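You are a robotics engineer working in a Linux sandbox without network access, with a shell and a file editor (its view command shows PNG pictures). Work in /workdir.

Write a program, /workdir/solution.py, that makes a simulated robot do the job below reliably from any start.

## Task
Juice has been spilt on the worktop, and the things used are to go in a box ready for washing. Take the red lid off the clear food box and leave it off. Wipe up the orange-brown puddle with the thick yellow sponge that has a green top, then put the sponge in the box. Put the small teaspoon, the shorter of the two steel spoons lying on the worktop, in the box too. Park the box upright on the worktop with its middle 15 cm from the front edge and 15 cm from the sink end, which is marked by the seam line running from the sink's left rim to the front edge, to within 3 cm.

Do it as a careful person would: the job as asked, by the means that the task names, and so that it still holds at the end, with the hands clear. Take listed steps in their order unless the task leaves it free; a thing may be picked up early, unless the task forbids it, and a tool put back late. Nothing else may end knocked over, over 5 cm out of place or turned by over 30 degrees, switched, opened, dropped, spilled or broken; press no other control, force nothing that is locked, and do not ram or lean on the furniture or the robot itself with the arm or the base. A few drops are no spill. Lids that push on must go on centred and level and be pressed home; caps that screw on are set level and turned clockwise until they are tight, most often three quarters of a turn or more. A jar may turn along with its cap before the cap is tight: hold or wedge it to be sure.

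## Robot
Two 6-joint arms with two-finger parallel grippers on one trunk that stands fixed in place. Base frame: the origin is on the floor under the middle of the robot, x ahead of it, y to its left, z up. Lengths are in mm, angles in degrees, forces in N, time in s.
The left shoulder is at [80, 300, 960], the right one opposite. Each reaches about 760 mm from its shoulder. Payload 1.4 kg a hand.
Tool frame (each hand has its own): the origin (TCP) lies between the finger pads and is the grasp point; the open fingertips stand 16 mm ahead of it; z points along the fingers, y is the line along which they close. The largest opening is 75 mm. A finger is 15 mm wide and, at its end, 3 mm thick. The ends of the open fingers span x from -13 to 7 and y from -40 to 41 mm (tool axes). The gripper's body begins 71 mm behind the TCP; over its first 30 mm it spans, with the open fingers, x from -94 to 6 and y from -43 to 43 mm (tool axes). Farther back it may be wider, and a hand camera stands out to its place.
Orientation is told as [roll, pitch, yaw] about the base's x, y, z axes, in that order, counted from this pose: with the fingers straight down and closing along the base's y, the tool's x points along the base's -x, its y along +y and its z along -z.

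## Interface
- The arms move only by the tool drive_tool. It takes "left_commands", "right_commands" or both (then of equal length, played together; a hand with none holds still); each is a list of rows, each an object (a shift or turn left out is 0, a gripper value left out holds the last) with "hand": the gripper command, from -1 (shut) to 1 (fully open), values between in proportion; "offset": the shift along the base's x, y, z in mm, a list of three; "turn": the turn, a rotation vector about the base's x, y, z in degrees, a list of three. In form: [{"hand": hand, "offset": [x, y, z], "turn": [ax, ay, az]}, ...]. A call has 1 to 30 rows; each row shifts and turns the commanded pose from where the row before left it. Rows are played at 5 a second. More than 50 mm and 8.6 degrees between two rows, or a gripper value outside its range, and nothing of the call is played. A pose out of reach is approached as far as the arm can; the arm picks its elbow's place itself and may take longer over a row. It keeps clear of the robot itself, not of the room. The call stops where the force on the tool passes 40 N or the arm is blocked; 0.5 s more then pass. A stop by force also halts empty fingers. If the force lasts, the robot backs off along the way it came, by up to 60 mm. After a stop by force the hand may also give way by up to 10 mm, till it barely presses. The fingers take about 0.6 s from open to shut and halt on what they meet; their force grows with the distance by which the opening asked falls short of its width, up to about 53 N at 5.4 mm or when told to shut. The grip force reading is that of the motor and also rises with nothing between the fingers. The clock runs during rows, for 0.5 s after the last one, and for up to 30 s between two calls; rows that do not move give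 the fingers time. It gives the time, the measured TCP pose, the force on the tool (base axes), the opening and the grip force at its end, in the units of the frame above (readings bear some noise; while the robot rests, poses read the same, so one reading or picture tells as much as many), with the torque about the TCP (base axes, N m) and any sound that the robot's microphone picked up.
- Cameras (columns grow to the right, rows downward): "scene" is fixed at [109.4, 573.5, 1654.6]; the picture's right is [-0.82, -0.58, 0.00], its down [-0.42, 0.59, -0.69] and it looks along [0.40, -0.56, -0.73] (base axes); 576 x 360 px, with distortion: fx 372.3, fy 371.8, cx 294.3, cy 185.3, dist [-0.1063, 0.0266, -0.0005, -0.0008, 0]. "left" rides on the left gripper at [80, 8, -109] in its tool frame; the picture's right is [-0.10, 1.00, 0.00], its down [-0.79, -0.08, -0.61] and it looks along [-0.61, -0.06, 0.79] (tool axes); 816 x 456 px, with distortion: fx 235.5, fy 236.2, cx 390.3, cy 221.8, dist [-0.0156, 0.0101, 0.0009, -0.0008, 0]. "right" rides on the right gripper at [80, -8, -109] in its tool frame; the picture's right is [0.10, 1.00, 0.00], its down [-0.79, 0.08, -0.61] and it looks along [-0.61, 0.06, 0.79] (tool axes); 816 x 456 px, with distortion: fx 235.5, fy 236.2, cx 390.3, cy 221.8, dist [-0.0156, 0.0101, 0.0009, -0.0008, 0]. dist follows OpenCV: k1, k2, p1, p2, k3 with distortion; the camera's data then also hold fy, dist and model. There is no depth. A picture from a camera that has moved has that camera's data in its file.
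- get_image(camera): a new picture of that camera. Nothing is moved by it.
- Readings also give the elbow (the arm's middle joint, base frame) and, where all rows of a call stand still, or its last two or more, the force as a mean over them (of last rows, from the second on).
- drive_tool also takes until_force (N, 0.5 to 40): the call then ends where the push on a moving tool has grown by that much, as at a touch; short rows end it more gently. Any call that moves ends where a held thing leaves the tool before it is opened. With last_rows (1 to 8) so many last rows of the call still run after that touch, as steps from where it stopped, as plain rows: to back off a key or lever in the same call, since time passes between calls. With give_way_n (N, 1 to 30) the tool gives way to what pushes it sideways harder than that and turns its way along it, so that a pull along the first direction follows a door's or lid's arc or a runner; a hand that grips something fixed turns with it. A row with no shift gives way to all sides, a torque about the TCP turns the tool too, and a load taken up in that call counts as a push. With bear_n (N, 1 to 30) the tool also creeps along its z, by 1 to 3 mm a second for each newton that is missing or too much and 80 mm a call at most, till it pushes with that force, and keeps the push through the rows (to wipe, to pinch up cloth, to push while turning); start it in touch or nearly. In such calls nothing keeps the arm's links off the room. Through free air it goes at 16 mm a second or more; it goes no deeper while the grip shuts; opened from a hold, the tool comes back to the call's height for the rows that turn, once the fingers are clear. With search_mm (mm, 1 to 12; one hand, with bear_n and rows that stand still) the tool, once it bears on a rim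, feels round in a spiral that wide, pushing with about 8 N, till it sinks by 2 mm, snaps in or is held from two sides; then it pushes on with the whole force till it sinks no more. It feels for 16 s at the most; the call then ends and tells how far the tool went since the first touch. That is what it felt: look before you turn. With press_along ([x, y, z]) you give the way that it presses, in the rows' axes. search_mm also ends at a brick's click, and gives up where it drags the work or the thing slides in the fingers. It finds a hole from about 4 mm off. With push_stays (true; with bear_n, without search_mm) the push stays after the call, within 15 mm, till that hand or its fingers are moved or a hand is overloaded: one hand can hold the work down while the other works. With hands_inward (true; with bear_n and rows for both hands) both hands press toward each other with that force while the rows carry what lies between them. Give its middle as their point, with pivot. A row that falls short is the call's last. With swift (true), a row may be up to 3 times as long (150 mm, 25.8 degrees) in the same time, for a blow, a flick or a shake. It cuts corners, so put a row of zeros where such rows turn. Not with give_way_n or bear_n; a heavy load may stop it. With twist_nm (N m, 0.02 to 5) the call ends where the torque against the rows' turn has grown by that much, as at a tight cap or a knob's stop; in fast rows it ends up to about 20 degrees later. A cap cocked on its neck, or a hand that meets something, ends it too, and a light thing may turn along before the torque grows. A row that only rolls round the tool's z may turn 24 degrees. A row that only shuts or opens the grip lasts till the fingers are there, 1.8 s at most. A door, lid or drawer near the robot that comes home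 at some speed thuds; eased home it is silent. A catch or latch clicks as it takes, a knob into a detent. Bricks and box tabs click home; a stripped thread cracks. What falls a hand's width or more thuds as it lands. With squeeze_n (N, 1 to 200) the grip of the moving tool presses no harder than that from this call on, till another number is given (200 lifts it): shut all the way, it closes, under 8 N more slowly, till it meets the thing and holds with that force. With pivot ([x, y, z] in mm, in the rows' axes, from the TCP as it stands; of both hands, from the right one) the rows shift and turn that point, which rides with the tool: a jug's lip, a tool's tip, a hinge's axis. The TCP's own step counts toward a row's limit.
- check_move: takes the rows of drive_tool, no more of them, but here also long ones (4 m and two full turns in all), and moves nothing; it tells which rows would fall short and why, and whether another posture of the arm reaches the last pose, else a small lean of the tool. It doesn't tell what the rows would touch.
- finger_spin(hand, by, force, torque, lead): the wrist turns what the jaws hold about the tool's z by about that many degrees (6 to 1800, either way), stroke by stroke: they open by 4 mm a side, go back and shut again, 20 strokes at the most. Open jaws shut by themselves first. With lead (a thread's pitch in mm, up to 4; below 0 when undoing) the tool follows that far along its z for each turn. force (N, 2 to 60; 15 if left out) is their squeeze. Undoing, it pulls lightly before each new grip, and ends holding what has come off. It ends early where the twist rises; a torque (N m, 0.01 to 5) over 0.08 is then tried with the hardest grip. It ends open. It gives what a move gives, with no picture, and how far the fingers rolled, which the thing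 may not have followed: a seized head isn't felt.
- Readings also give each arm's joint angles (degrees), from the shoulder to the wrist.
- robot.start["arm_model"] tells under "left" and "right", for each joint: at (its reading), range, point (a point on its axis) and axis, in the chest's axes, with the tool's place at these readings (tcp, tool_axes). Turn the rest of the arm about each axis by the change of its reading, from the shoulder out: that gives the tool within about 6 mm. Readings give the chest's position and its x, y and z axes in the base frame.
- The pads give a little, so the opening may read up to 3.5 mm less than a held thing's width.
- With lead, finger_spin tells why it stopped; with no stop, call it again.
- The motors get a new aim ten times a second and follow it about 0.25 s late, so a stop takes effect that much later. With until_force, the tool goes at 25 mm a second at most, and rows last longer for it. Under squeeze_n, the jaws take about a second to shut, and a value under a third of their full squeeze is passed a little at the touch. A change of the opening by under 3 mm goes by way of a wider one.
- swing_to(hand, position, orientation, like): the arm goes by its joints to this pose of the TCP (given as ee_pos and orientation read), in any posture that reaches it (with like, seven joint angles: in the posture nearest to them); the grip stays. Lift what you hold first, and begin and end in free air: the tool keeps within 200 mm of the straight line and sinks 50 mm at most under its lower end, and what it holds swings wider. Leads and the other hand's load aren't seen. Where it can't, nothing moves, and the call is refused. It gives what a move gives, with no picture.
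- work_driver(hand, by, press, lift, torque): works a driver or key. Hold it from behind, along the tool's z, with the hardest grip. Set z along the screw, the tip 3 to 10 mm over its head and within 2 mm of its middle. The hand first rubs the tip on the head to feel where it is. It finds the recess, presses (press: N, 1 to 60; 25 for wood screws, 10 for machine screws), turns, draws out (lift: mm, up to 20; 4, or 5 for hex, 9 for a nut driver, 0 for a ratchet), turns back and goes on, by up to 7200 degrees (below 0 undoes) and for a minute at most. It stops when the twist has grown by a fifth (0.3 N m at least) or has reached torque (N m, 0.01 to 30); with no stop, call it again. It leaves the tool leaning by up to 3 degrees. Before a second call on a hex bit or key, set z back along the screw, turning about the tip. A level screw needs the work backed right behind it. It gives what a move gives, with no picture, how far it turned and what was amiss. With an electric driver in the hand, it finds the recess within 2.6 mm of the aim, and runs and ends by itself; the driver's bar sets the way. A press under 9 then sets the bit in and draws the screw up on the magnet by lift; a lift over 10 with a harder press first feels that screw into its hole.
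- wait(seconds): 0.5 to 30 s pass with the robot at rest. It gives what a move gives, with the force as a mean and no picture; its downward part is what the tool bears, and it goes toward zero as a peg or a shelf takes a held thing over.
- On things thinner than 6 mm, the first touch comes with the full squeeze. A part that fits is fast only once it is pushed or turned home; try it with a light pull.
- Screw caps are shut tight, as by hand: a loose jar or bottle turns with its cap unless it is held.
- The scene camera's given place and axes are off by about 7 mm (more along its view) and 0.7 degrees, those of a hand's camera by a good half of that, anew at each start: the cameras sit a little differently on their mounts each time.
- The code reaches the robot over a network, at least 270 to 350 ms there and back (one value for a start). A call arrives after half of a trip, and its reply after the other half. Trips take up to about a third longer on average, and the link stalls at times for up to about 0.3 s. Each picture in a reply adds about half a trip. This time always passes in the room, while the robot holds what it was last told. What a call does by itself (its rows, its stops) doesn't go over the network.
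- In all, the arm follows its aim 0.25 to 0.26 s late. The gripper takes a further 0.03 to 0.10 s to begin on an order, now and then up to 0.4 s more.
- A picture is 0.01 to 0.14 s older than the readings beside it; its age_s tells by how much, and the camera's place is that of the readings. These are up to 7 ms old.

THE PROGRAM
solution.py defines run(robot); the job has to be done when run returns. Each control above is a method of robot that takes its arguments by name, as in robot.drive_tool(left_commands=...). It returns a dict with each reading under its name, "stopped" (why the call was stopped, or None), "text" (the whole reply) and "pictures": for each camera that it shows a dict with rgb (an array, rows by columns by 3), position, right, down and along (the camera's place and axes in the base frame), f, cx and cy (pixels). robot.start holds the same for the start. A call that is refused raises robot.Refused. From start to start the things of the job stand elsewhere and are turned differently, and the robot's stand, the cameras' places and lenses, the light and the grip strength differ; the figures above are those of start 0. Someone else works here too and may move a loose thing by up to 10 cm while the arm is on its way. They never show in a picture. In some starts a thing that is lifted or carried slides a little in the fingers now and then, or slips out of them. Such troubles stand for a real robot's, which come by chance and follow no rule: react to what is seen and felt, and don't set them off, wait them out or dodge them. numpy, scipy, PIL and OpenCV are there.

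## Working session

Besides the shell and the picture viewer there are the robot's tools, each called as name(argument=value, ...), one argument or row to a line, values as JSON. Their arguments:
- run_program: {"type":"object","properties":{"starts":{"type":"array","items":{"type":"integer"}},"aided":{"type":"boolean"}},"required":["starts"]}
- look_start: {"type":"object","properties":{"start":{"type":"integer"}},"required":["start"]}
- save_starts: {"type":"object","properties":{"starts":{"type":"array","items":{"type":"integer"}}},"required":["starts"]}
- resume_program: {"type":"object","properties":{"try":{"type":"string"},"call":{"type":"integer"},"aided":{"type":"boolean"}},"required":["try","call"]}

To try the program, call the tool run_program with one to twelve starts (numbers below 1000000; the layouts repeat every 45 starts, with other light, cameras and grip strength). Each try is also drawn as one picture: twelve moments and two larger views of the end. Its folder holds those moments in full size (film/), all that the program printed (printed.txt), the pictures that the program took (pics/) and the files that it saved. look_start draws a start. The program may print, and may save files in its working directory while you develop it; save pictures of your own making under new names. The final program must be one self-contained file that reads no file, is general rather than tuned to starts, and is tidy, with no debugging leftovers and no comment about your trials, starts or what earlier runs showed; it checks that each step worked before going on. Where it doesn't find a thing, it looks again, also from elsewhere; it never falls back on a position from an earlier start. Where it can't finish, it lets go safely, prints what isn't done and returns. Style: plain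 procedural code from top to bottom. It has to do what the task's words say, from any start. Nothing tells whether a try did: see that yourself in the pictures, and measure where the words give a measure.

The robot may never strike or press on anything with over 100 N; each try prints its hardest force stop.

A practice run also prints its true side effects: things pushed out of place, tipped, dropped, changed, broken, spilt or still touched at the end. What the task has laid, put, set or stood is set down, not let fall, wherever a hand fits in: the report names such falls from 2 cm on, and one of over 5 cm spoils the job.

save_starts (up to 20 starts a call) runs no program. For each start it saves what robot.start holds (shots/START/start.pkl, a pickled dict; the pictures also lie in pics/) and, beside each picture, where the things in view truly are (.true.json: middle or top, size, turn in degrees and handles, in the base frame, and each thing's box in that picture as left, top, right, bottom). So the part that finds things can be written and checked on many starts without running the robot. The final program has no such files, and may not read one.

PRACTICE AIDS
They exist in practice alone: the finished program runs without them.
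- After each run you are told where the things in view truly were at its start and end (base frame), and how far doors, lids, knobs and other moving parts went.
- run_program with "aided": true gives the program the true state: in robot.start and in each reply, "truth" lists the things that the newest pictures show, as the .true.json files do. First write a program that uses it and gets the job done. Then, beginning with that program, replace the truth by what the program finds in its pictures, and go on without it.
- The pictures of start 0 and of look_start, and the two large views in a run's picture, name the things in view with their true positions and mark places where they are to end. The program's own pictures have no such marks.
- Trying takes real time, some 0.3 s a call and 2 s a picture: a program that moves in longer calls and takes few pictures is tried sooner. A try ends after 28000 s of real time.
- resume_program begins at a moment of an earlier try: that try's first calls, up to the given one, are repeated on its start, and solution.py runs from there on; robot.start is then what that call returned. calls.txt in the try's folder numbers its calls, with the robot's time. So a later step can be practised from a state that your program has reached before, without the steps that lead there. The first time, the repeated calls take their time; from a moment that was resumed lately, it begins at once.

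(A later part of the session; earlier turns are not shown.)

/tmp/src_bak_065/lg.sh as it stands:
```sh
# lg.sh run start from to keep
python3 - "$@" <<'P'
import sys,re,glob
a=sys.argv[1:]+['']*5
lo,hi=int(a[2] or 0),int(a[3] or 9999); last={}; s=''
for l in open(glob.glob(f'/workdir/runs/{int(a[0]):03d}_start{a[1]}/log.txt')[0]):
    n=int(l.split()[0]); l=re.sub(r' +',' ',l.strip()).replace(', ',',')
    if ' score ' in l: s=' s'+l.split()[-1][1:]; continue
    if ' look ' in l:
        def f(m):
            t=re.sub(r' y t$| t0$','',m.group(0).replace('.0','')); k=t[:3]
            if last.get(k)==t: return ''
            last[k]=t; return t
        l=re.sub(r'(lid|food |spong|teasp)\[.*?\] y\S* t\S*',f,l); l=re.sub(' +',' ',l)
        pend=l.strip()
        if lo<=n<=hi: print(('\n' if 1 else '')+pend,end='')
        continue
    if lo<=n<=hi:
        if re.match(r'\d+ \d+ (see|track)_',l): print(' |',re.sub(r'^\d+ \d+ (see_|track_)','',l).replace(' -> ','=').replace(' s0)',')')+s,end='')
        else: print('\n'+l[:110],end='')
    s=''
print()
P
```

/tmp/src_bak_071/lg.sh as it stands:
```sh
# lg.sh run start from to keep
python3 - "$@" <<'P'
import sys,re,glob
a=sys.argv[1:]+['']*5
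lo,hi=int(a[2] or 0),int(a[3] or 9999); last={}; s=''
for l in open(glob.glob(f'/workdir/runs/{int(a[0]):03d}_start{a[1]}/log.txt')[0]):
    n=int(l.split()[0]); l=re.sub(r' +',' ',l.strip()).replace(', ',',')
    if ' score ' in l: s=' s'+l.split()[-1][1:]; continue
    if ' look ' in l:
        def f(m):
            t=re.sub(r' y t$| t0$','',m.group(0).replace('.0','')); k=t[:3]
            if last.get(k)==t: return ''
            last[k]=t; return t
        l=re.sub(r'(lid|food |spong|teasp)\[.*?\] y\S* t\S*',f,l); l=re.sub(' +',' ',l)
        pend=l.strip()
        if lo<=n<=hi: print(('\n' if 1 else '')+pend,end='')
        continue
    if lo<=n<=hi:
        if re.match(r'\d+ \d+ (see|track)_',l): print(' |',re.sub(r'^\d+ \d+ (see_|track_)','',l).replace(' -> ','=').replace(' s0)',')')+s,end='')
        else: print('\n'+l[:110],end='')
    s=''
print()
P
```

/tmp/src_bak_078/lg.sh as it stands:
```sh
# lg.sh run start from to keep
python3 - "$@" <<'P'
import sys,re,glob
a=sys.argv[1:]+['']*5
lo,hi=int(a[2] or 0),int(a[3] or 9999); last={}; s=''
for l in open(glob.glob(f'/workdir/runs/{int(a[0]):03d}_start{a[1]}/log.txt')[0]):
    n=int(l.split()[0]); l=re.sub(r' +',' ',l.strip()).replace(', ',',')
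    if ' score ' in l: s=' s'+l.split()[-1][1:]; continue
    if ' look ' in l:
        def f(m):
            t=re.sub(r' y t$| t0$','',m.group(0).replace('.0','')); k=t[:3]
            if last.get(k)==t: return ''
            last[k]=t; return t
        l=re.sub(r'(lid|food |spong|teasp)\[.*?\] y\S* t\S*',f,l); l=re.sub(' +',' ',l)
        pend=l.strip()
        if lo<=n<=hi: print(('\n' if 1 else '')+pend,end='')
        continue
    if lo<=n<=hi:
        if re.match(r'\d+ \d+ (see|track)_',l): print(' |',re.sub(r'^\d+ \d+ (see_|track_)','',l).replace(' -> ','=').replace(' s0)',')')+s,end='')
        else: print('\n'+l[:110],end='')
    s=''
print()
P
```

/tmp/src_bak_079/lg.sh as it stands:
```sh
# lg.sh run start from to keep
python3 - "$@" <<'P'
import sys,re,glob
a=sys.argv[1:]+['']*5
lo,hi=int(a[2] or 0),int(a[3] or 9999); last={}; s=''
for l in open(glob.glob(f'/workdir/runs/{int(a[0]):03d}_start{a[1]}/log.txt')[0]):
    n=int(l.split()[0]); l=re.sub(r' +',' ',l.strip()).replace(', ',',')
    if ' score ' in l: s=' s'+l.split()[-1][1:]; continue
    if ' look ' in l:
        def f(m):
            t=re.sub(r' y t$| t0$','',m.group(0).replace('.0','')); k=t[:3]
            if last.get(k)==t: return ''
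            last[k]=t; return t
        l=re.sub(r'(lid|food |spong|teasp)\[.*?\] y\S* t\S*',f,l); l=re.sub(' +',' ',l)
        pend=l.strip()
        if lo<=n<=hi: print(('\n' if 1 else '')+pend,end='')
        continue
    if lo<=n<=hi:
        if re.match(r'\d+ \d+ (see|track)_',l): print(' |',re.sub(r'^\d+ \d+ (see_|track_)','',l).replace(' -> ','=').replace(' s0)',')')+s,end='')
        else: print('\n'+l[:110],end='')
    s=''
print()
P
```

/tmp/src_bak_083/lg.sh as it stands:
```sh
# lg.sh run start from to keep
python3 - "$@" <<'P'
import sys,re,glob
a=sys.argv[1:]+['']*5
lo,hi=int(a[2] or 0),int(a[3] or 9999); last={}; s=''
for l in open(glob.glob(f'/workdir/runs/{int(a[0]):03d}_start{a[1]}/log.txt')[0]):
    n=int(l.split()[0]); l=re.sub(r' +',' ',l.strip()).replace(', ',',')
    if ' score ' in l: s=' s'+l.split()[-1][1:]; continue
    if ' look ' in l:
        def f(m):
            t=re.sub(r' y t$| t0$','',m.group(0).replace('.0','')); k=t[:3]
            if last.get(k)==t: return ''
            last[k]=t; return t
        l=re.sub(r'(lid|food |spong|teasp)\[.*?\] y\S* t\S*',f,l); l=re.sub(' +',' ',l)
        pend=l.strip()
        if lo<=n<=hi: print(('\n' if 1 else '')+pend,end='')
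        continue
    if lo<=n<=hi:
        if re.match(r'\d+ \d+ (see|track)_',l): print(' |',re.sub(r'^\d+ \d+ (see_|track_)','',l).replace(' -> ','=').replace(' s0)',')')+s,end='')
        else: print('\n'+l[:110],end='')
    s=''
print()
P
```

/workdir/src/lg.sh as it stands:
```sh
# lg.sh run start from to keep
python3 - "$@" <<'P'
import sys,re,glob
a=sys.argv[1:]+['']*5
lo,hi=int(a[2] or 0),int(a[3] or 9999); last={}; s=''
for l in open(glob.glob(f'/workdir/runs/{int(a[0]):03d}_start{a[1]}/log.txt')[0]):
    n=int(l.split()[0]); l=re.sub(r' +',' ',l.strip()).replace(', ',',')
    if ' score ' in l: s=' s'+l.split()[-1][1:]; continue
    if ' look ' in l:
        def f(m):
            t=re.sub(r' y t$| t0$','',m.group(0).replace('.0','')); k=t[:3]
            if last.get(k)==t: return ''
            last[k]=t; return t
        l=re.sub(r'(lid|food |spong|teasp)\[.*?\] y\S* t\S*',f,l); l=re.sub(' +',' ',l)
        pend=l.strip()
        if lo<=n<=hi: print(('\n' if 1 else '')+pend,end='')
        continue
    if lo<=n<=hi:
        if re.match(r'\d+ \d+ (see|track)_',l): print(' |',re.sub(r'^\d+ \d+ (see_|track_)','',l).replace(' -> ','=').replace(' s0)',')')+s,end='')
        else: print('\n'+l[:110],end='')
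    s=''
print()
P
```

run_program(
  starts=[1001,1081,1097,2003,2019,2051,2067,2083,2099,2131,2147,2179],
  aided=true,
)

```text
start 1001: the program ran to its end; ended at 490 s after 280 calls; force stops 0; side effects: none; picture: runs/084_start1001/film.png
truly, at the start (base frame, mm): food box middle [570.0, 0.0, 930.0], turned 0.0 degrees; sponge middle [645.0, -168.0, 916.0]; teaspoon middle [678.0, 170.0, 907.0], turned -165.0 degrees; worktop top [710.0, 470.0, 900.0], turned -90.0 degrees; scouring pad middle [480.0, 350.0, 905.0]; lid middle [570.0, 0.0, 959.0], turned 0.0 degrees; mug middle [460.0, 634.0, 954.0], turned -90.0 degrees; top kitchen drawer middle [572.0, 35.0, 777.0], slid to 0.0 (shut 0.0, open 475.0); plain spoon middle [706.0, 392.0, 905.0], turned -2.0 degrees
truly, at the end (base frame, mm): food box middle [491.0, -166.0, 930.0], turned 11.0 degrees; sponge middle [487.0, -167.0, 920.0]; teaspoon middle [490.0, -165.0, 941.0], turned -170.0 degrees; worktop top [710.0, 470.0, 900.0], turned -90.0 degrees; lid middle [437.0, 485.0, 913.0], turned 0.0 degrees; scouring pad middle [480.0, 350.0, 905.0]; mug middle [460.0, 634.0, 954.0], turned -90.0 degrees; side plate middle [710.0, 550.0, 910.0], turned -60.0 degrees; plain spoon middle [706.0, 392.0, 905.0], turned -2.0 degrees
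truly, parts that move: top kitchen drawer slides from 0 (shut) to 475 (open) mm: 0 at the start, 0 to 0 on the way, 0 at the end; second kitchen drawer slides from 0 (shut) to 475 (open) mm: 0 at the start, 0 to 0 on the way, 0 at the end; third kitchen drawer slides from 0 (shut) to 475 (open) mm: 0 at the start, 0 to 0 on the way, 0 at the end; spray bottle trigger turns from 0 (shut) to 20 (open) degrees: -0 at the start, -0 to -0 on the way, -0 at the end

start 1081: the program ran to its end; ended at 448 s after 269 calls; force stops 0; side effects: none; picture: runs/084_start1081/film.png
truly, at the start (base frame, mm): food box middle [570.0, 50.0, 930.0], turned 0.0 degrees; sponge middle [671.0, -121.0, 916.0]; teaspoon middle [650.0, 316.0, 907.0], turned 122.0 degrees; worktop top [710.0, 520.0, 900.0], turned -90.0 degrees; scouring pad middle [480.0, 400.0, 905.0]; top kitchen drawer middle [572.0, 85.0, 777.0], slid to 0.0 (shut 0.0, open 475.0); lid middle [570.0, 50.0, 959.0], turned 0.0 degrees; second kitchen drawer middle [572.0, 85.0, 634.0], slid to 0.0 (shut 0.0, open 475.0)
truly, at the end (base frame, mm): food box middle [491.0, -121.0, 930.0], turned 10.0 degrees; sponge middle [494.0, -121.0, 920.0]; teaspoon middle [486.0, -113.0, 942.0], turned -158.0 degrees; worktop top [710.0, 520.0, 900.0], turned -90.0 degrees; scouring pad middle [480.0, 400.0, 905.0]; plain spoon middle [706.0, 442.0, 905.0], turned -2.0 degrees; side plate middle [710.0, 600.0, 910.0], turned -60.0 degrees
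truly, parts that move: top kitchen drawer slides from 0 (shut) to 475 (open) mm: 0 at the start, 0 to 0 on the way, 0 at the end; second kitchen drawer slides from 0 (shut) to 475 (open) mm: 0 at the start, 0 to 0 on the way, 0 at the end; third kitchen drawer slides from 0 (shut) to 475 (open) mm: 0 at the start, 0 to 0 on the way, 0 at the end

start 1097: the program ran to its end; ended at 576 s after 342 calls; force stops 0; side effects: none; picture: runs/084_start1097/film.png
truly, at the start (base frame, mm): food box middle [620.0, 0.0, 930.0], turned 0.0 degrees; sponge middle [699.0, -251.0, 916.0]; teaspoon middle [652.0, 223.0, 907.0], turned 146.0 degrees; worktop top [760.0, 470.0, 900.0], turned -90.0 degrees; scouring pad middle [530.0, 350.0, 905.0]; mug middle [510.0, 634.0, 954.0], turned -90.0 degrees; top kitchen drawer middle [622.0, 35.0, 777.0], slid to 0.0 (shut 0.0, open 475.0); lid middle [620.0, 0.0, 959.0], turned 0.0 degrees
truly, at the end (base frame, mm): food box middle [540.0, -173.0, 930.0], turned 10.0 degrees; sponge middle [539.0, -173.0, 920.0]; teaspoon middle [541.0, -170.0, 941.0], turned -176.0 degrees; worktop top [760.0, 470.0, 900.0], turned -90.0 degrees; scouring pad middle [524.0, 352.0, 905.0]; side plate middle [760.0, 550.0, 910.0], turned -60.0 degrees; plain spoon middle [756.0, 392.0, 905.0], turned -2.0 degrees
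truly, parts that move: top kitchen drawer slides from 0 (shut) to 475 (open) mm: 0 at the start, 0 to 0 on the way, 0 at the end; second kitchen drawer slides from 0 (shut) to 475 (open) mm: 0 at the start, 0 to 0 on the way, 0 at the end; right pan cupboard door turns from 0 (shut) to 108 (open) degrees: 0 at the start, 0 to 0 on the way, 0 at the end

start 2003: the program ran to its end; ended at 559 s after 343 calls; force stops 0; side effects: none; picture: runs/084_start2003/film.png
truly, at the start (base frame, mm): food box middle [570.0, 50.0, 930.0], turned 0.0 degrees; sponge middle [665.0, -208.0, 917.0]; teaspoon middle [705.0, 274.0, 907.0], turned 50.0 degrees; worktop top [710.0, 520.0, 900.0], turned -90.0 degrees; scouring pad middle [480.0, 400.0, 905.0]; top kitchen drawer middle [572.0, 85.0, 777.0], slid to 0.0 (shut 0.0, open 475.0); lid middle [570.0, 50.0, 959.0], turned 0.0 degrees; second kitchen drawer middle [572.0, 85.0, 634.0], slid to 0.0 (shut 0.0, open 475.0)
truly, at the end (base frame, mm): food box middle [444.0, 56.0, 930.0], turned 19.0 degrees; sponge middle [441.0, 55.0, 920.0]; teaspoon middle [583.0, 275.0, 907.0], turned 37.0 degrees; worktop top [710.0, 520.0, 900.0], turned -90.0 degrees; scouring pad middle [480.0, 400.0, 905.0]; lid middle [436.0, 550.0, 913.0], turned -1.0 degrees; mug middle [460.0, 684.0, 954.0], turned -90.0 degrees; plain spoon middle [706.0, 442.0, 905.0], turned -2.0 degrees; side plate middle [710.0, 600.0, 910.0], turned -60.0 degrees
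truly, parts that move: top kitchen drawer slides from 0 (shut) to 475 (open) mm: 0 at the start, 0 to 0 on the way, 0 at the end; second kitchen drawer slides from 0 (shut) to 475 (open) mm: 0 at the start, 0 to 0 on the way, 0 at the end
Stopped: the teaspoon could not be picked up
Not done: put the teaspoon in the box; park the box

start 2019: the program ran to its end; ended at 443 s after 251 calls; force stops 0; side effects: none; picture: runs/084_start2019/film.png
truly, at the start (base frame, mm): food box middle [570.0, 100.0, 930.0], turned 0.0 degrees; sponge middle [616.0, -86.0, 916.0]; teaspoon middle [495.0, 242.0, 907.0], turned -130.0 degrees; worktop top [710.0, 570.0, 900.0], turned -90.0 degrees; scouring pad middle [480.0, 450.0, 905.0]; top kitchen drawer middle [572.0, 135.0, 777.0], slid to 0.0 (shut 0.0, open 475.0); lid middle [570.0, 100.0, 959.0], turned 0.0 degrees; second kitchen drawer middle [572.0, 135.0, 634.0], slid to 0.0 (shut 0.0, open 475.0)
truly, at the end (base frame, mm): food box middle [489.0, -67.0, 930.0], turned 10.0 degrees; sponge middle [498.0, -66.0, 920.0]; teaspoon middle [487.0, -70.0, 941.0], turned -165.0 degrees; worktop top [710.0, 570.0, 900.0], turned -90.0 degrees; scouring pad middle [480.0, 450.0, 905.0]; lid middle [448.0, 603.0, 913.0], turned -2.0 degrees; mug middle [460.0, 734.0, 954.0], turned -90.0 degrees; plain spoon middle [706.0, 492.0, 905.0], turned -2.0 degrees; side plate middle [710.0, 650.0, 910.0], turned -60.0 degrees
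truly, parts that move: top kitchen drawer slides from 0 (shut) to 475 (open) mm: 0 at the start, 0 to 0 on the way, 0 at the end; second kitchen drawer slides from 0 (shut) to 475 (open) mm: 0 at the start, 0 to 0 on the way, 0 at the end; right pan cupboard door turns from 0 (shut) to 108 (open) degrees: 0 at the start, 0 to 0 on the way, 0 at the end; third kitchen drawer slides from 0 (shut) to 475 (open) mm: 0 at the start, 0 to 0 on the way, 0 at the end

start 2051: the program ran to its end; ended at 484 s after 273 calls; force stops 0; side effects: none; picture: runs/084_start2051/film.png
truly, at the start (base frame, mm): food box middle [520.0, 100.0, 930.0], turned 0.0 degrees; sponge middle [683.0, -145.0, 916.0]; teaspoon middle [618.0, 339.0, 907.0], turned -79.0 degrees; worktop top [660.0, 570.0, 900.0], turned -90.0 degrees; scouring pad middle [430.0, 450.0, 905.0]; bowl middle [741.0, -515.0, 882.0], turned -90.0 degrees; bowl middle [741.0, -515.0, 854.0], turned -90.0 degrees; bowl middle [741.0, -515.0, 826.0], turned -90.0 degrees; patterned fork middle [739.0, -361.0, 833.0], turned 47.0 degrees; slim teaspoon middle [732.0, -333.0, 826.0], turned 12.0 degrees; slim teaspoon middle [731.0, -324.0, 826.0], turned 1.0 degrees; small whisk middle [763.0, -378.0, 845.0], turned 84.0 degrees; small fork middle [766.0, -373.0, 830.0], turned 138.0 degrees; patterned spoon middle [749.0, -360.0, 833.0], turned 60.0 degrees; small fork middle [775.0, -372.0, 832.0], turned 155.0 degrees; mug middle [746.0, -349.0, 798.0], turned -162.0 degrees
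truly, at the end (base frame, mm): food box middle [441.0, -74.0, 930.0], turned 11.0 degrees; sponge middle [443.0, -72.0, 920.0]; teaspoon middle [438.0, -83.0, 942.0], turned -4.0 degrees; worktop top [660.0, 570.0, 900.0], turned -90.0 degrees; scouring pad middle [430.0, 450.0, 905.0]; lid middle [379.0, 596.0, 913.0], turned -3.0 degrees; plain spoon middle [656.0, 492.0, 905.0], turned -2.0 degrees; mug middle [410.0, 734.0, 954.0], turned -90.0 degrees; side plate middle [660.0, 650.0, 910.0], turned -60.0 degrees; bowl middle [741.0, -515.0, 882.0], turned -90.0 degrees; small whisk middle [763.0, -378.0, 845.0], turned 84.0 degrees; patterned fork middle [739.0, -361.0, 833.0], turned 47.0 degrees; top kitchen drawer middle [522.0, 135.0, 777.0], slid to 0.0 (shut 0.0, open 475.0); bowl middle [741.0, -515.0, 854.0], turned -90.0 degrees; slim teaspoon middle [731.0, -324.0, 826.0], turned 1.0 degrees; slim teaspoon middle [732.0, -333.0, 826.0], turned 12.0 degrees
truly, parts that move: top kitchen drawer slides from 0 (shut) to 475 (open) mm: 0 at the start, 0 to 0 on the way, 0 at the end; second kitchen drawer slides from 0 (shut) to 475 (open) mm: 0 at the start, 0 to 0 on the way, 0 at the end; right pan cupboard door turns from 0 (shut) to 108 (open) degrees: 0 at the start, 0 to 0 on the way, 0 at the end

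start 2067: the program ran to its end; ended at 506 s after 303 calls; force stops 0; side effects: none; picture: runs/084_start2067/film.png
truly, at the start (base frame, mm): food box middle [520.0, 100.0, 930.0], turned 0.0 degrees; sponge middle [665.0, -162.0, 916.0]; teaspoon middle [636.0, 278.0, 907.0], turned 141.0 degrees; worktop top [660.0, 570.0, 900.0], turned -90.0 degrees; scouring pad middle [430.0, 450.0, 905.0]; lid middle [520.0, 100.0, 959.0], turned 0.0 degrees; top kitchen drawer middle [522.0, 135.0, 777.0], slid to 0.0 (shut 0.0, open 475.0); plain spoon middle [656.0, 492.0, 905.0], turned -2.0 degrees
truly, at the end (base frame, mm): food box middle [440.0, -67.0, 930.0], turned 10.0 degrees; sponge middle [439.0, -69.0, 920.0]; teaspoon middle [440.0, -68.0, 942.0], turned -171.0 degrees; worktop top [660.0, 570.0, 900.0], turned -90.0 degrees; scouring pad middle [430.0, 450.0, 905.0]; lid middle [404.0, 593.0, 913.0], turned -4.0 degrees; plain spoon middle [656.0, 492.0, 905.0], turned -2.0 degrees; mug middle [410.0, 734.0, 954.0], turned -90.0 degrees; side plate middle [660.0, 650.0, 910.0], turned -60.0 degrees; bowl middle [741.0, -515.0, 882.0], turned -90.0 degrees; small whisk middle [763.0, -378.0, 845.0], turned 84.0 degrees; patterned fork middle [739.0, -361.0, 833.0], turned 47.0 degrees; bowl middle [741.0, -515.0, 854.0], turned -90.0 degrees; slim teaspoon middle [731.0, -324.0, 826.0], turned 1.0 degrees; slim teaspoon middle [732.0, -333.0, 826.0], turned 12.0 degrees
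truly, parts that move: top kitchen drawer slides from 0 (shut) to 475 (open) mm: 0 at the start, 0 to 0 on the way, 0 at the end; second kitchen drawer slides from 0 (shut) to 475 (open) mm: 0 at the start, 0 to 0 on the way, 0 at the end; spray bottle trigger turns from 0 (shut) to 20 (open) degrees: -0 at the start, -0 to -0 on the way, -0 at the end

start 2083: the program ran to its end; ended at 468 s after 289 calls; force stops 0; side effects: none; picture: runs/084_start2083/film.png
truly, at the start (base frame, mm): food box middle [520.0, 0.0, 930.0], turned 0.0 degrees; sponge middle [683.0, -222.0, 916.0]; teaspoon middle [628.0, 240.0, 907.0], turned 178.0 degrees; worktop top [660.0, 470.0, 900.0], turned -90.0 degrees; scouring pad middle [430.0, 350.0, 905.0]; mug middle [410.0, 634.0, 954.0], turned -90.0 degrees; lid middle [520.0, 0.0, 959.0], turned 0.0 degrees; plain spoon middle [656.0, 392.0, 905.0], turned -2.0 degrees; top kitchen drawer middle [522.0, 35.0, 777.0], slid to 0.0 (shut 0.0, open 475.0)
truly, at the end (base frame, mm): food box middle [441.0, -166.0, 930.0], turned 10.0 degrees; sponge middle [440.0, -165.0, 920.0]; teaspoon middle [441.0, -168.0, 941.0], turned -168.0 degrees; worktop top [660.0, 470.0, 900.0], turned -90.0 degrees; lid middle [399.0, 489.0, 913.0], turned 0.0 degrees; scouring pad middle [430.0, 350.0, 905.0]; mug middle [410.0, 634.0, 954.0], turned -90.0 degrees; plain spoon middle [656.0, 392.0, 905.0], turned -2.0 degrees; side plate middle [660.0, 550.0, 910.0], turned -60.0 degrees; slim teaspoon middle [731.0, -424.0, 826.0], turned 1.0 degrees; patterned fork middle [739.0, -461.0, 833.0], turned 47.0 degrees; slim teaspoon middle [732.0, -433.0, 826.0], turned 12.0 degrees; small whisk middle [763.0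, -478.0, 845.0], turned 84.0 degrees
truly, parts that move: top kitchen drawer slides from 0 (shut) to 475 (open) mm: 0 at the start, 0 to 0 on the way, 0 at the end; second kitchen drawer slides from 0 (shut) to 475 (open) mm: 0 at the start, 0 to 0 on the way, 0 at the end

start 2099: the program ran to its end; ended at 521 s after 313 calls; force stops 0; side effects: none; picture: runs/084_start2099/film.png
truly, at the start (base frame, mm): food box middle [570.0, 50.0, 930.0], turned 0.0 degrees; sponge middle [680.0, -150.0, 916.0]; teaspoon middle [508.0, 267.0, 907.0], turned 29.0 degrees; worktop top [710.0, 520.0, 900.0], turned -90.0 degrees; scouring pad middle [480.0, 400.0, 905.0]; top kitchen drawer middle [572.0, 85.0, 777.0], slid to 0.0 (shut 0.0, open 475.0); lid middle [570.0, 50.0, 959.0], turned 0.0 degrees; second kitchen drawer middle [572.0, 85.0, 634.0], slid to 0.0 (shut 0.0, open 475.0)
truly, at the end (base frame, mm): food box middle [490.0, -118.0, 930.0], turned 10.0 degrees; sponge middle [482.0, -120.0, 920.0]; teaspoon middle [491.0, -122.0, 941.0], turned 10.0 degrees; worktop top [710.0, 520.0, 900.0], turned -90.0 degrees; scouring pad middle [480.0, 400.0, 905.0]; lid middle [457.0, 541.0, 913.0], turned -3.0 degrees; plain spoon middle [706.0, 442.0, 905.0], turned -2.0 degrees; side plate middle [710.0, 600.0, 910.0], turned -60.0 degrees
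truly, parts that move: top kitchen drawer slides from 0 (shut) to 475 (open) mm: 0 at the start, 0 to 0 on the way, 0 at the end; second kitchen drawer slides from 0 (shut) to 475 (open) mm: 0 at the start, 0 to 0 on the way, 0 at the end; right pan cupboard door turns from 0 (shut) to 108 (open) degrees: 0 at the start, 0 to 0 on the way, 0 at the end

start 2131: the program ran to its end; ended at 454 s after 258 calls; force stops 1, the hardest at 40 N; side effects: none; picture: runs/084_start2131/film.png
truly, at the start (base frame, mm): food box middle [570.0, 0.0, 930.0], turned 0.0 degrees; sponge middle [662.0, -125.0, 916.0]; teaspoon middle [585.0, 224.0, 907.0], turned -147.0 degrees; worktop top [710.0, 470.0, 900.0], turned -90.0 degrees; scouring pad middle [480.0, 350.0, 905.0]; top kitchen drawer middle [572.0, 35.0, 777.0], slid to 0.0 (shut 0.0, open 475.0); lid middle [570.0, 0.0, 959.0], turned 0.0 degrees; second kitchen drawer middle [572.0, 35.0, 634.0], slid to 0.0 (shut 0.0, open 475.0); mug middle [460.0, 634.0, 954.0], turned -90.0 degrees
truly, at the end (base frame, mm): food box middle [489.0, -170.0, 930.0], turned 10.0 degrees; sponge middle [493.0, -168.0, 920.0]; teaspoon middle [483.0, -165.0, 941.0], turned -153.0 degrees; worktop top [710.0, 470.0, 900.0], turned -90.0 degrees; lid middle [456.0, 506.0, 913.0], turned -5.0 degrees; scouring pad middle [480.0, 350.0, 905.0]; mug middle [460.0, 634.0, 954.0], turned -90.0 degrees; side plate middle [710.0, 550.0, 910.0], turned -60.0 degrees; plain spoon middle [706.0, 392.0, 905.0], turned -2.0 degrees
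truly, parts that move: top kitchen drawer slides from 0 (shut) to 475 (open) mm: 0 at the start, 0 to 0 on the way, 0 at the end; second kitchen drawer slides from 0 (shut) to 475 (open) mm: 0 at the start, 0 to 0 on the way, 0 at the end; third kitchen drawer slides from 0 (shut) to 475 (open) mm: 0 at the start, 0 to 0 on the way, 0 at the end; right pan cupboard door turns from 0 (shut) to 108 (open) degrees: 0 at the start, 0 to 0 on the way, 0 at the end

start 2147: the program ran to its end; ended at 336 s after 214 calls; force stops 0; side effects: none; picture: runs/084_start2147/film.png
truly, at the start (base frame, mm): food box middle [520.0, 0.0, 930.0], turned 0.0 degrees; sponge middle [614.0, -211.0, 916.0]; teaspoon middle [419.0, 145.0, 907.0], turned -9.0 degrees; worktop top [660.0, 470.0, 900.0], turned -90.0 degrees; scouring pad middle [430.0, 350.0, 905.0]; lid middle [520.0, 0.0, 959.0], turned 0.0 degrees; mug middle [410.0, 634.0, 954.0], turned -90.0 degrees; plain spoon middle [656.0, 392.0, 905.0], turned -2.0 degrees; top kitchen drawer middle [522.0, 35.0, 777.0], slid to 0.0 (shut 0.0, open 475.0)
truly, at the end (base frame, mm): food box middle [440.0, -5.0, 930.0], turned 15.0 degrees; sponge middle [436.0, -7.0, 920.0]; teaspoon middle [419.0, 149.0, 907.0], turned -7.0 degrees; worktop top [660.0, 470.0, 900.0], turned -90.0 degrees; lid middle [411.0, 487.0, 913.0], turned -3.0 degrees; scouring pad middle [430.0, 350.0, 905.0]; mug middle [410.0, 634.0, 954.0], turned -90.0 degrees; side plate middle [660.0, 550.0, 910.0], turned -60.0 degrees; plain spoon middle [656.0, 392.0, 905.0], turned -2.0 degrees; slim teaspoon middle [731.0, -424.0, 826.0], turned 1.0 degrees
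truly, parts that move: top kitchen drawer slides from 0 (shut) to 475 (open) mm: 0 at the start, 0 to 0 on the way, 0 at the end; second kitchen drawer slides from 0 (shut) to 475 (open) mm: 0 at the start, 0 to 0 on the way, 0 at the end
Stopped: the teaspoon was not found
Not done: put the teaspoon in the box; park the box

start 2179: the program ran to its end; ended at 420 s after 248 calls; force stops 0; side effects: none; picture: runs/084_start2179/film.png
truly, at the start (base frame, mm): food box middle [570.0, 50.0, 930.0], turned 0.0 degrees; sponge middle [627.0, -121.0, 916.0]; teaspoon middle [569.0, 285.0, 907.0], turned -155.0 degrees; worktop top [710.0, 520.0, 900.0], turned -90.0 degrees; scouring pad middle [480.0, 400.0, 905.0]; top kitchen drawer middle [572.0, 85.0, 777.0], slid to 0.0 (shut 0.0, open 475.0); lid middle [570.0, 50.0, 959.0], turned 0.0 degrees; second kitchen drawer middle [572.0, 85.0, 634.0], slid to 0.0 (shut 0.0, open 475.0)
truly, at the end (base frame, mm): food box middle [488.0, -120.0, 930.0], turned 10.0 degrees; sponge middle [488.0, -121.0, 920.0]; teaspoon middle [486.0, -117.0, 941.0], turned -174.0 degrees; worktop top [710.0, 520.0, 900.0], turned -90.0 degrees; scouring pad middle [480.0, 400.0, 905.0]; lid middle [440.0, 547.0, 913.0], turned -3.0 degrees; plain spoon middle [706.0, 442.0, 905.0], turned -2.0 degrees; side plate middle [710.0, 600.0, 910.0], turned -60.0 degrees
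truly, parts that move: top kitchen drawer slides from 0 (shut) to 475 (open) mm: 0 at the start, 0 to 0 on the way, 0 at the end; second kitchen drawer slides from 0 (shut) to 475 (open) mm: 0 at the start, 0 to 0 on the way, 0 at the end
```

```bash
cd /workdir/src; grep -H held_extent ../runs/084_*/log.txt | cut -c1-200; echo; sh lg.sh 084 2147 170 230 | cut -c1-220
```

```text
../runs/084_start1001/log.txt:243   414     held_extent -> 13.24
../runs/084_start1081/log.txt:235   377     held_extent -> 23.89
../runs/084_start1097/log.txt:229   375     held_extent -> 37.29
../runs/084_start1097/log.txt:250   409     held_extent -> 39.21
../runs/084_start1097/log.txt:272   446     held_extent -> 38.65
../runs/084_start1097/log.txt:306   506     held_extent -> 20.49
../runs/084_start2003/log.txt:215   345     held_extent -> 45.79
../runs/084_start2003/log.txt:236   379     held_extent -> 46.89
../runs/084_start2003/log.txt:256   413     held_extent -> 33.32
../runs/084_start2003/log.txt:276   446     held_extent -> 33.17
../runs/084_start2003/log.txt:296   480     held_extent -> 33.97
../runs/084_start2003/log.txt:317   515     held_extent -> 34.35
../runs/084_start2003/log.txt:338   548     held_extent -> 34.84
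../runs/084_start2019/log.txt:197   338     held_extent -> 35.40
../runs/084_start2019/log.txt:217   372     held_extent -> 29.29
../runs/084_start2051/log.txt:222   383     held_extent -> 19.14
../runs/084_start2067/log.txt:203   330     held_extent -> 34.33
../runs/084_start2067/log.txt:224   363     held_extent -> 49.93
../runs/084_start2067/log.txt:245   397     held_extent -> 52.53
../runs/084_start2067/log.txt:266   431     held_extent -> 23.89
../runs/084_start2083/log.txt:232   365     held_extent -> 39.02
../runs/084_start2083/log.txt:253   397     held_extent -> 15.41
../runs/084_start2099/log.txt:216   349     held_extent -> 57.16
../runs/084_start2099/log.txt:236   382     held_extent -> 35.51
../runs/084_start2099/log.txt:257   416     held_extent -> 58.34
../runs/084_start2099/log.txt:277   449     held_extent -> 24.04
../runs/084_start2131/log.txt:221   378     held_extent -> 22.28
../runs/084_start2179/log.txt:212   348     held_extent -> 23.91


172 277 look right [423,-16,995] spong[424,-7,984] | box=([440,-13,927] y14) s.30
174 282 grip right 43.0 -> 42.2 f5.9 at [440,-12,947]
175 283 !! ['right'] stopped in row 2 (right hand): the held thing left the tool; the commanded pose is now th
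176 284 grip right 38.2 -> 39.0 f6.1 at [440,-12,946]
178 287 grip right 53.5 -> 53.8 f3.7 at [439,-14,954]
179 289 !! ['right'] stopped in row 2 (right hand): the held thing left the tool; the commanded pose is now th
180 290 grip right 49.8 -> 53.8 f3.3 at [439,-15,954]
182 294 grip right 64.0 -> 64.0 f0.1 at [438,-13,962]
183 295 grip right 60.0 -> 60.2 f0.0 at [438,-13,962]
187 299 look right [397,-46,1042] spong[436,-7,920] | box=([436,-16,930] y15) s.61
188 299 look right [397,-46,1042] | load=[5845,0]
189 306 > load_spoon()
189 306 > take_spoon([573,166,900])
190 307 grip left 75 -> 74.6 f0.0 at [392,409,1091]
192 309 look left [496,186,1056] | box=([441,-2,929] y19) s.20 | spoon=None
194 312 look left [443,275,1115] | box=None s.13 | spoon=None
195 312 look scene | box=None s.09 | spoon=None
196 312 look right [402,-377,1088] | box=None s.16 | spoon=None
198 316 look left [435,139,1092] | box=([450,-5,921] y16) s.23 | spoon=None
200 318 look left [435,174,1033] | box=([440,2,931] y17) s.27 | spoon=None
202 320 look left [512,202,1078] | box=([447,-5,925] y22) s.19 | spoon=None
203 320 look scene | box=None s.09 | spoon=None
204 320 look right [401,-377,1088] | box=([445,-8,928] y16) s.17 | spoon=None
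206 324 look left [496,290,1063] | box=None s.10
206 324 confirm_teaspoon -> None | spoon=None
208 327 look left [469,95,1067] | box=([442,-3,928] y20) s.40 | spoon=None
210 330 look left [425,286,1067] | box=([441,-1,932] y19) s.24 | spoon=None
212 332 look left [379,104,1085] | box=([439,2,927] y16) s.45 | spoon=None
212 332 > let_go()
```

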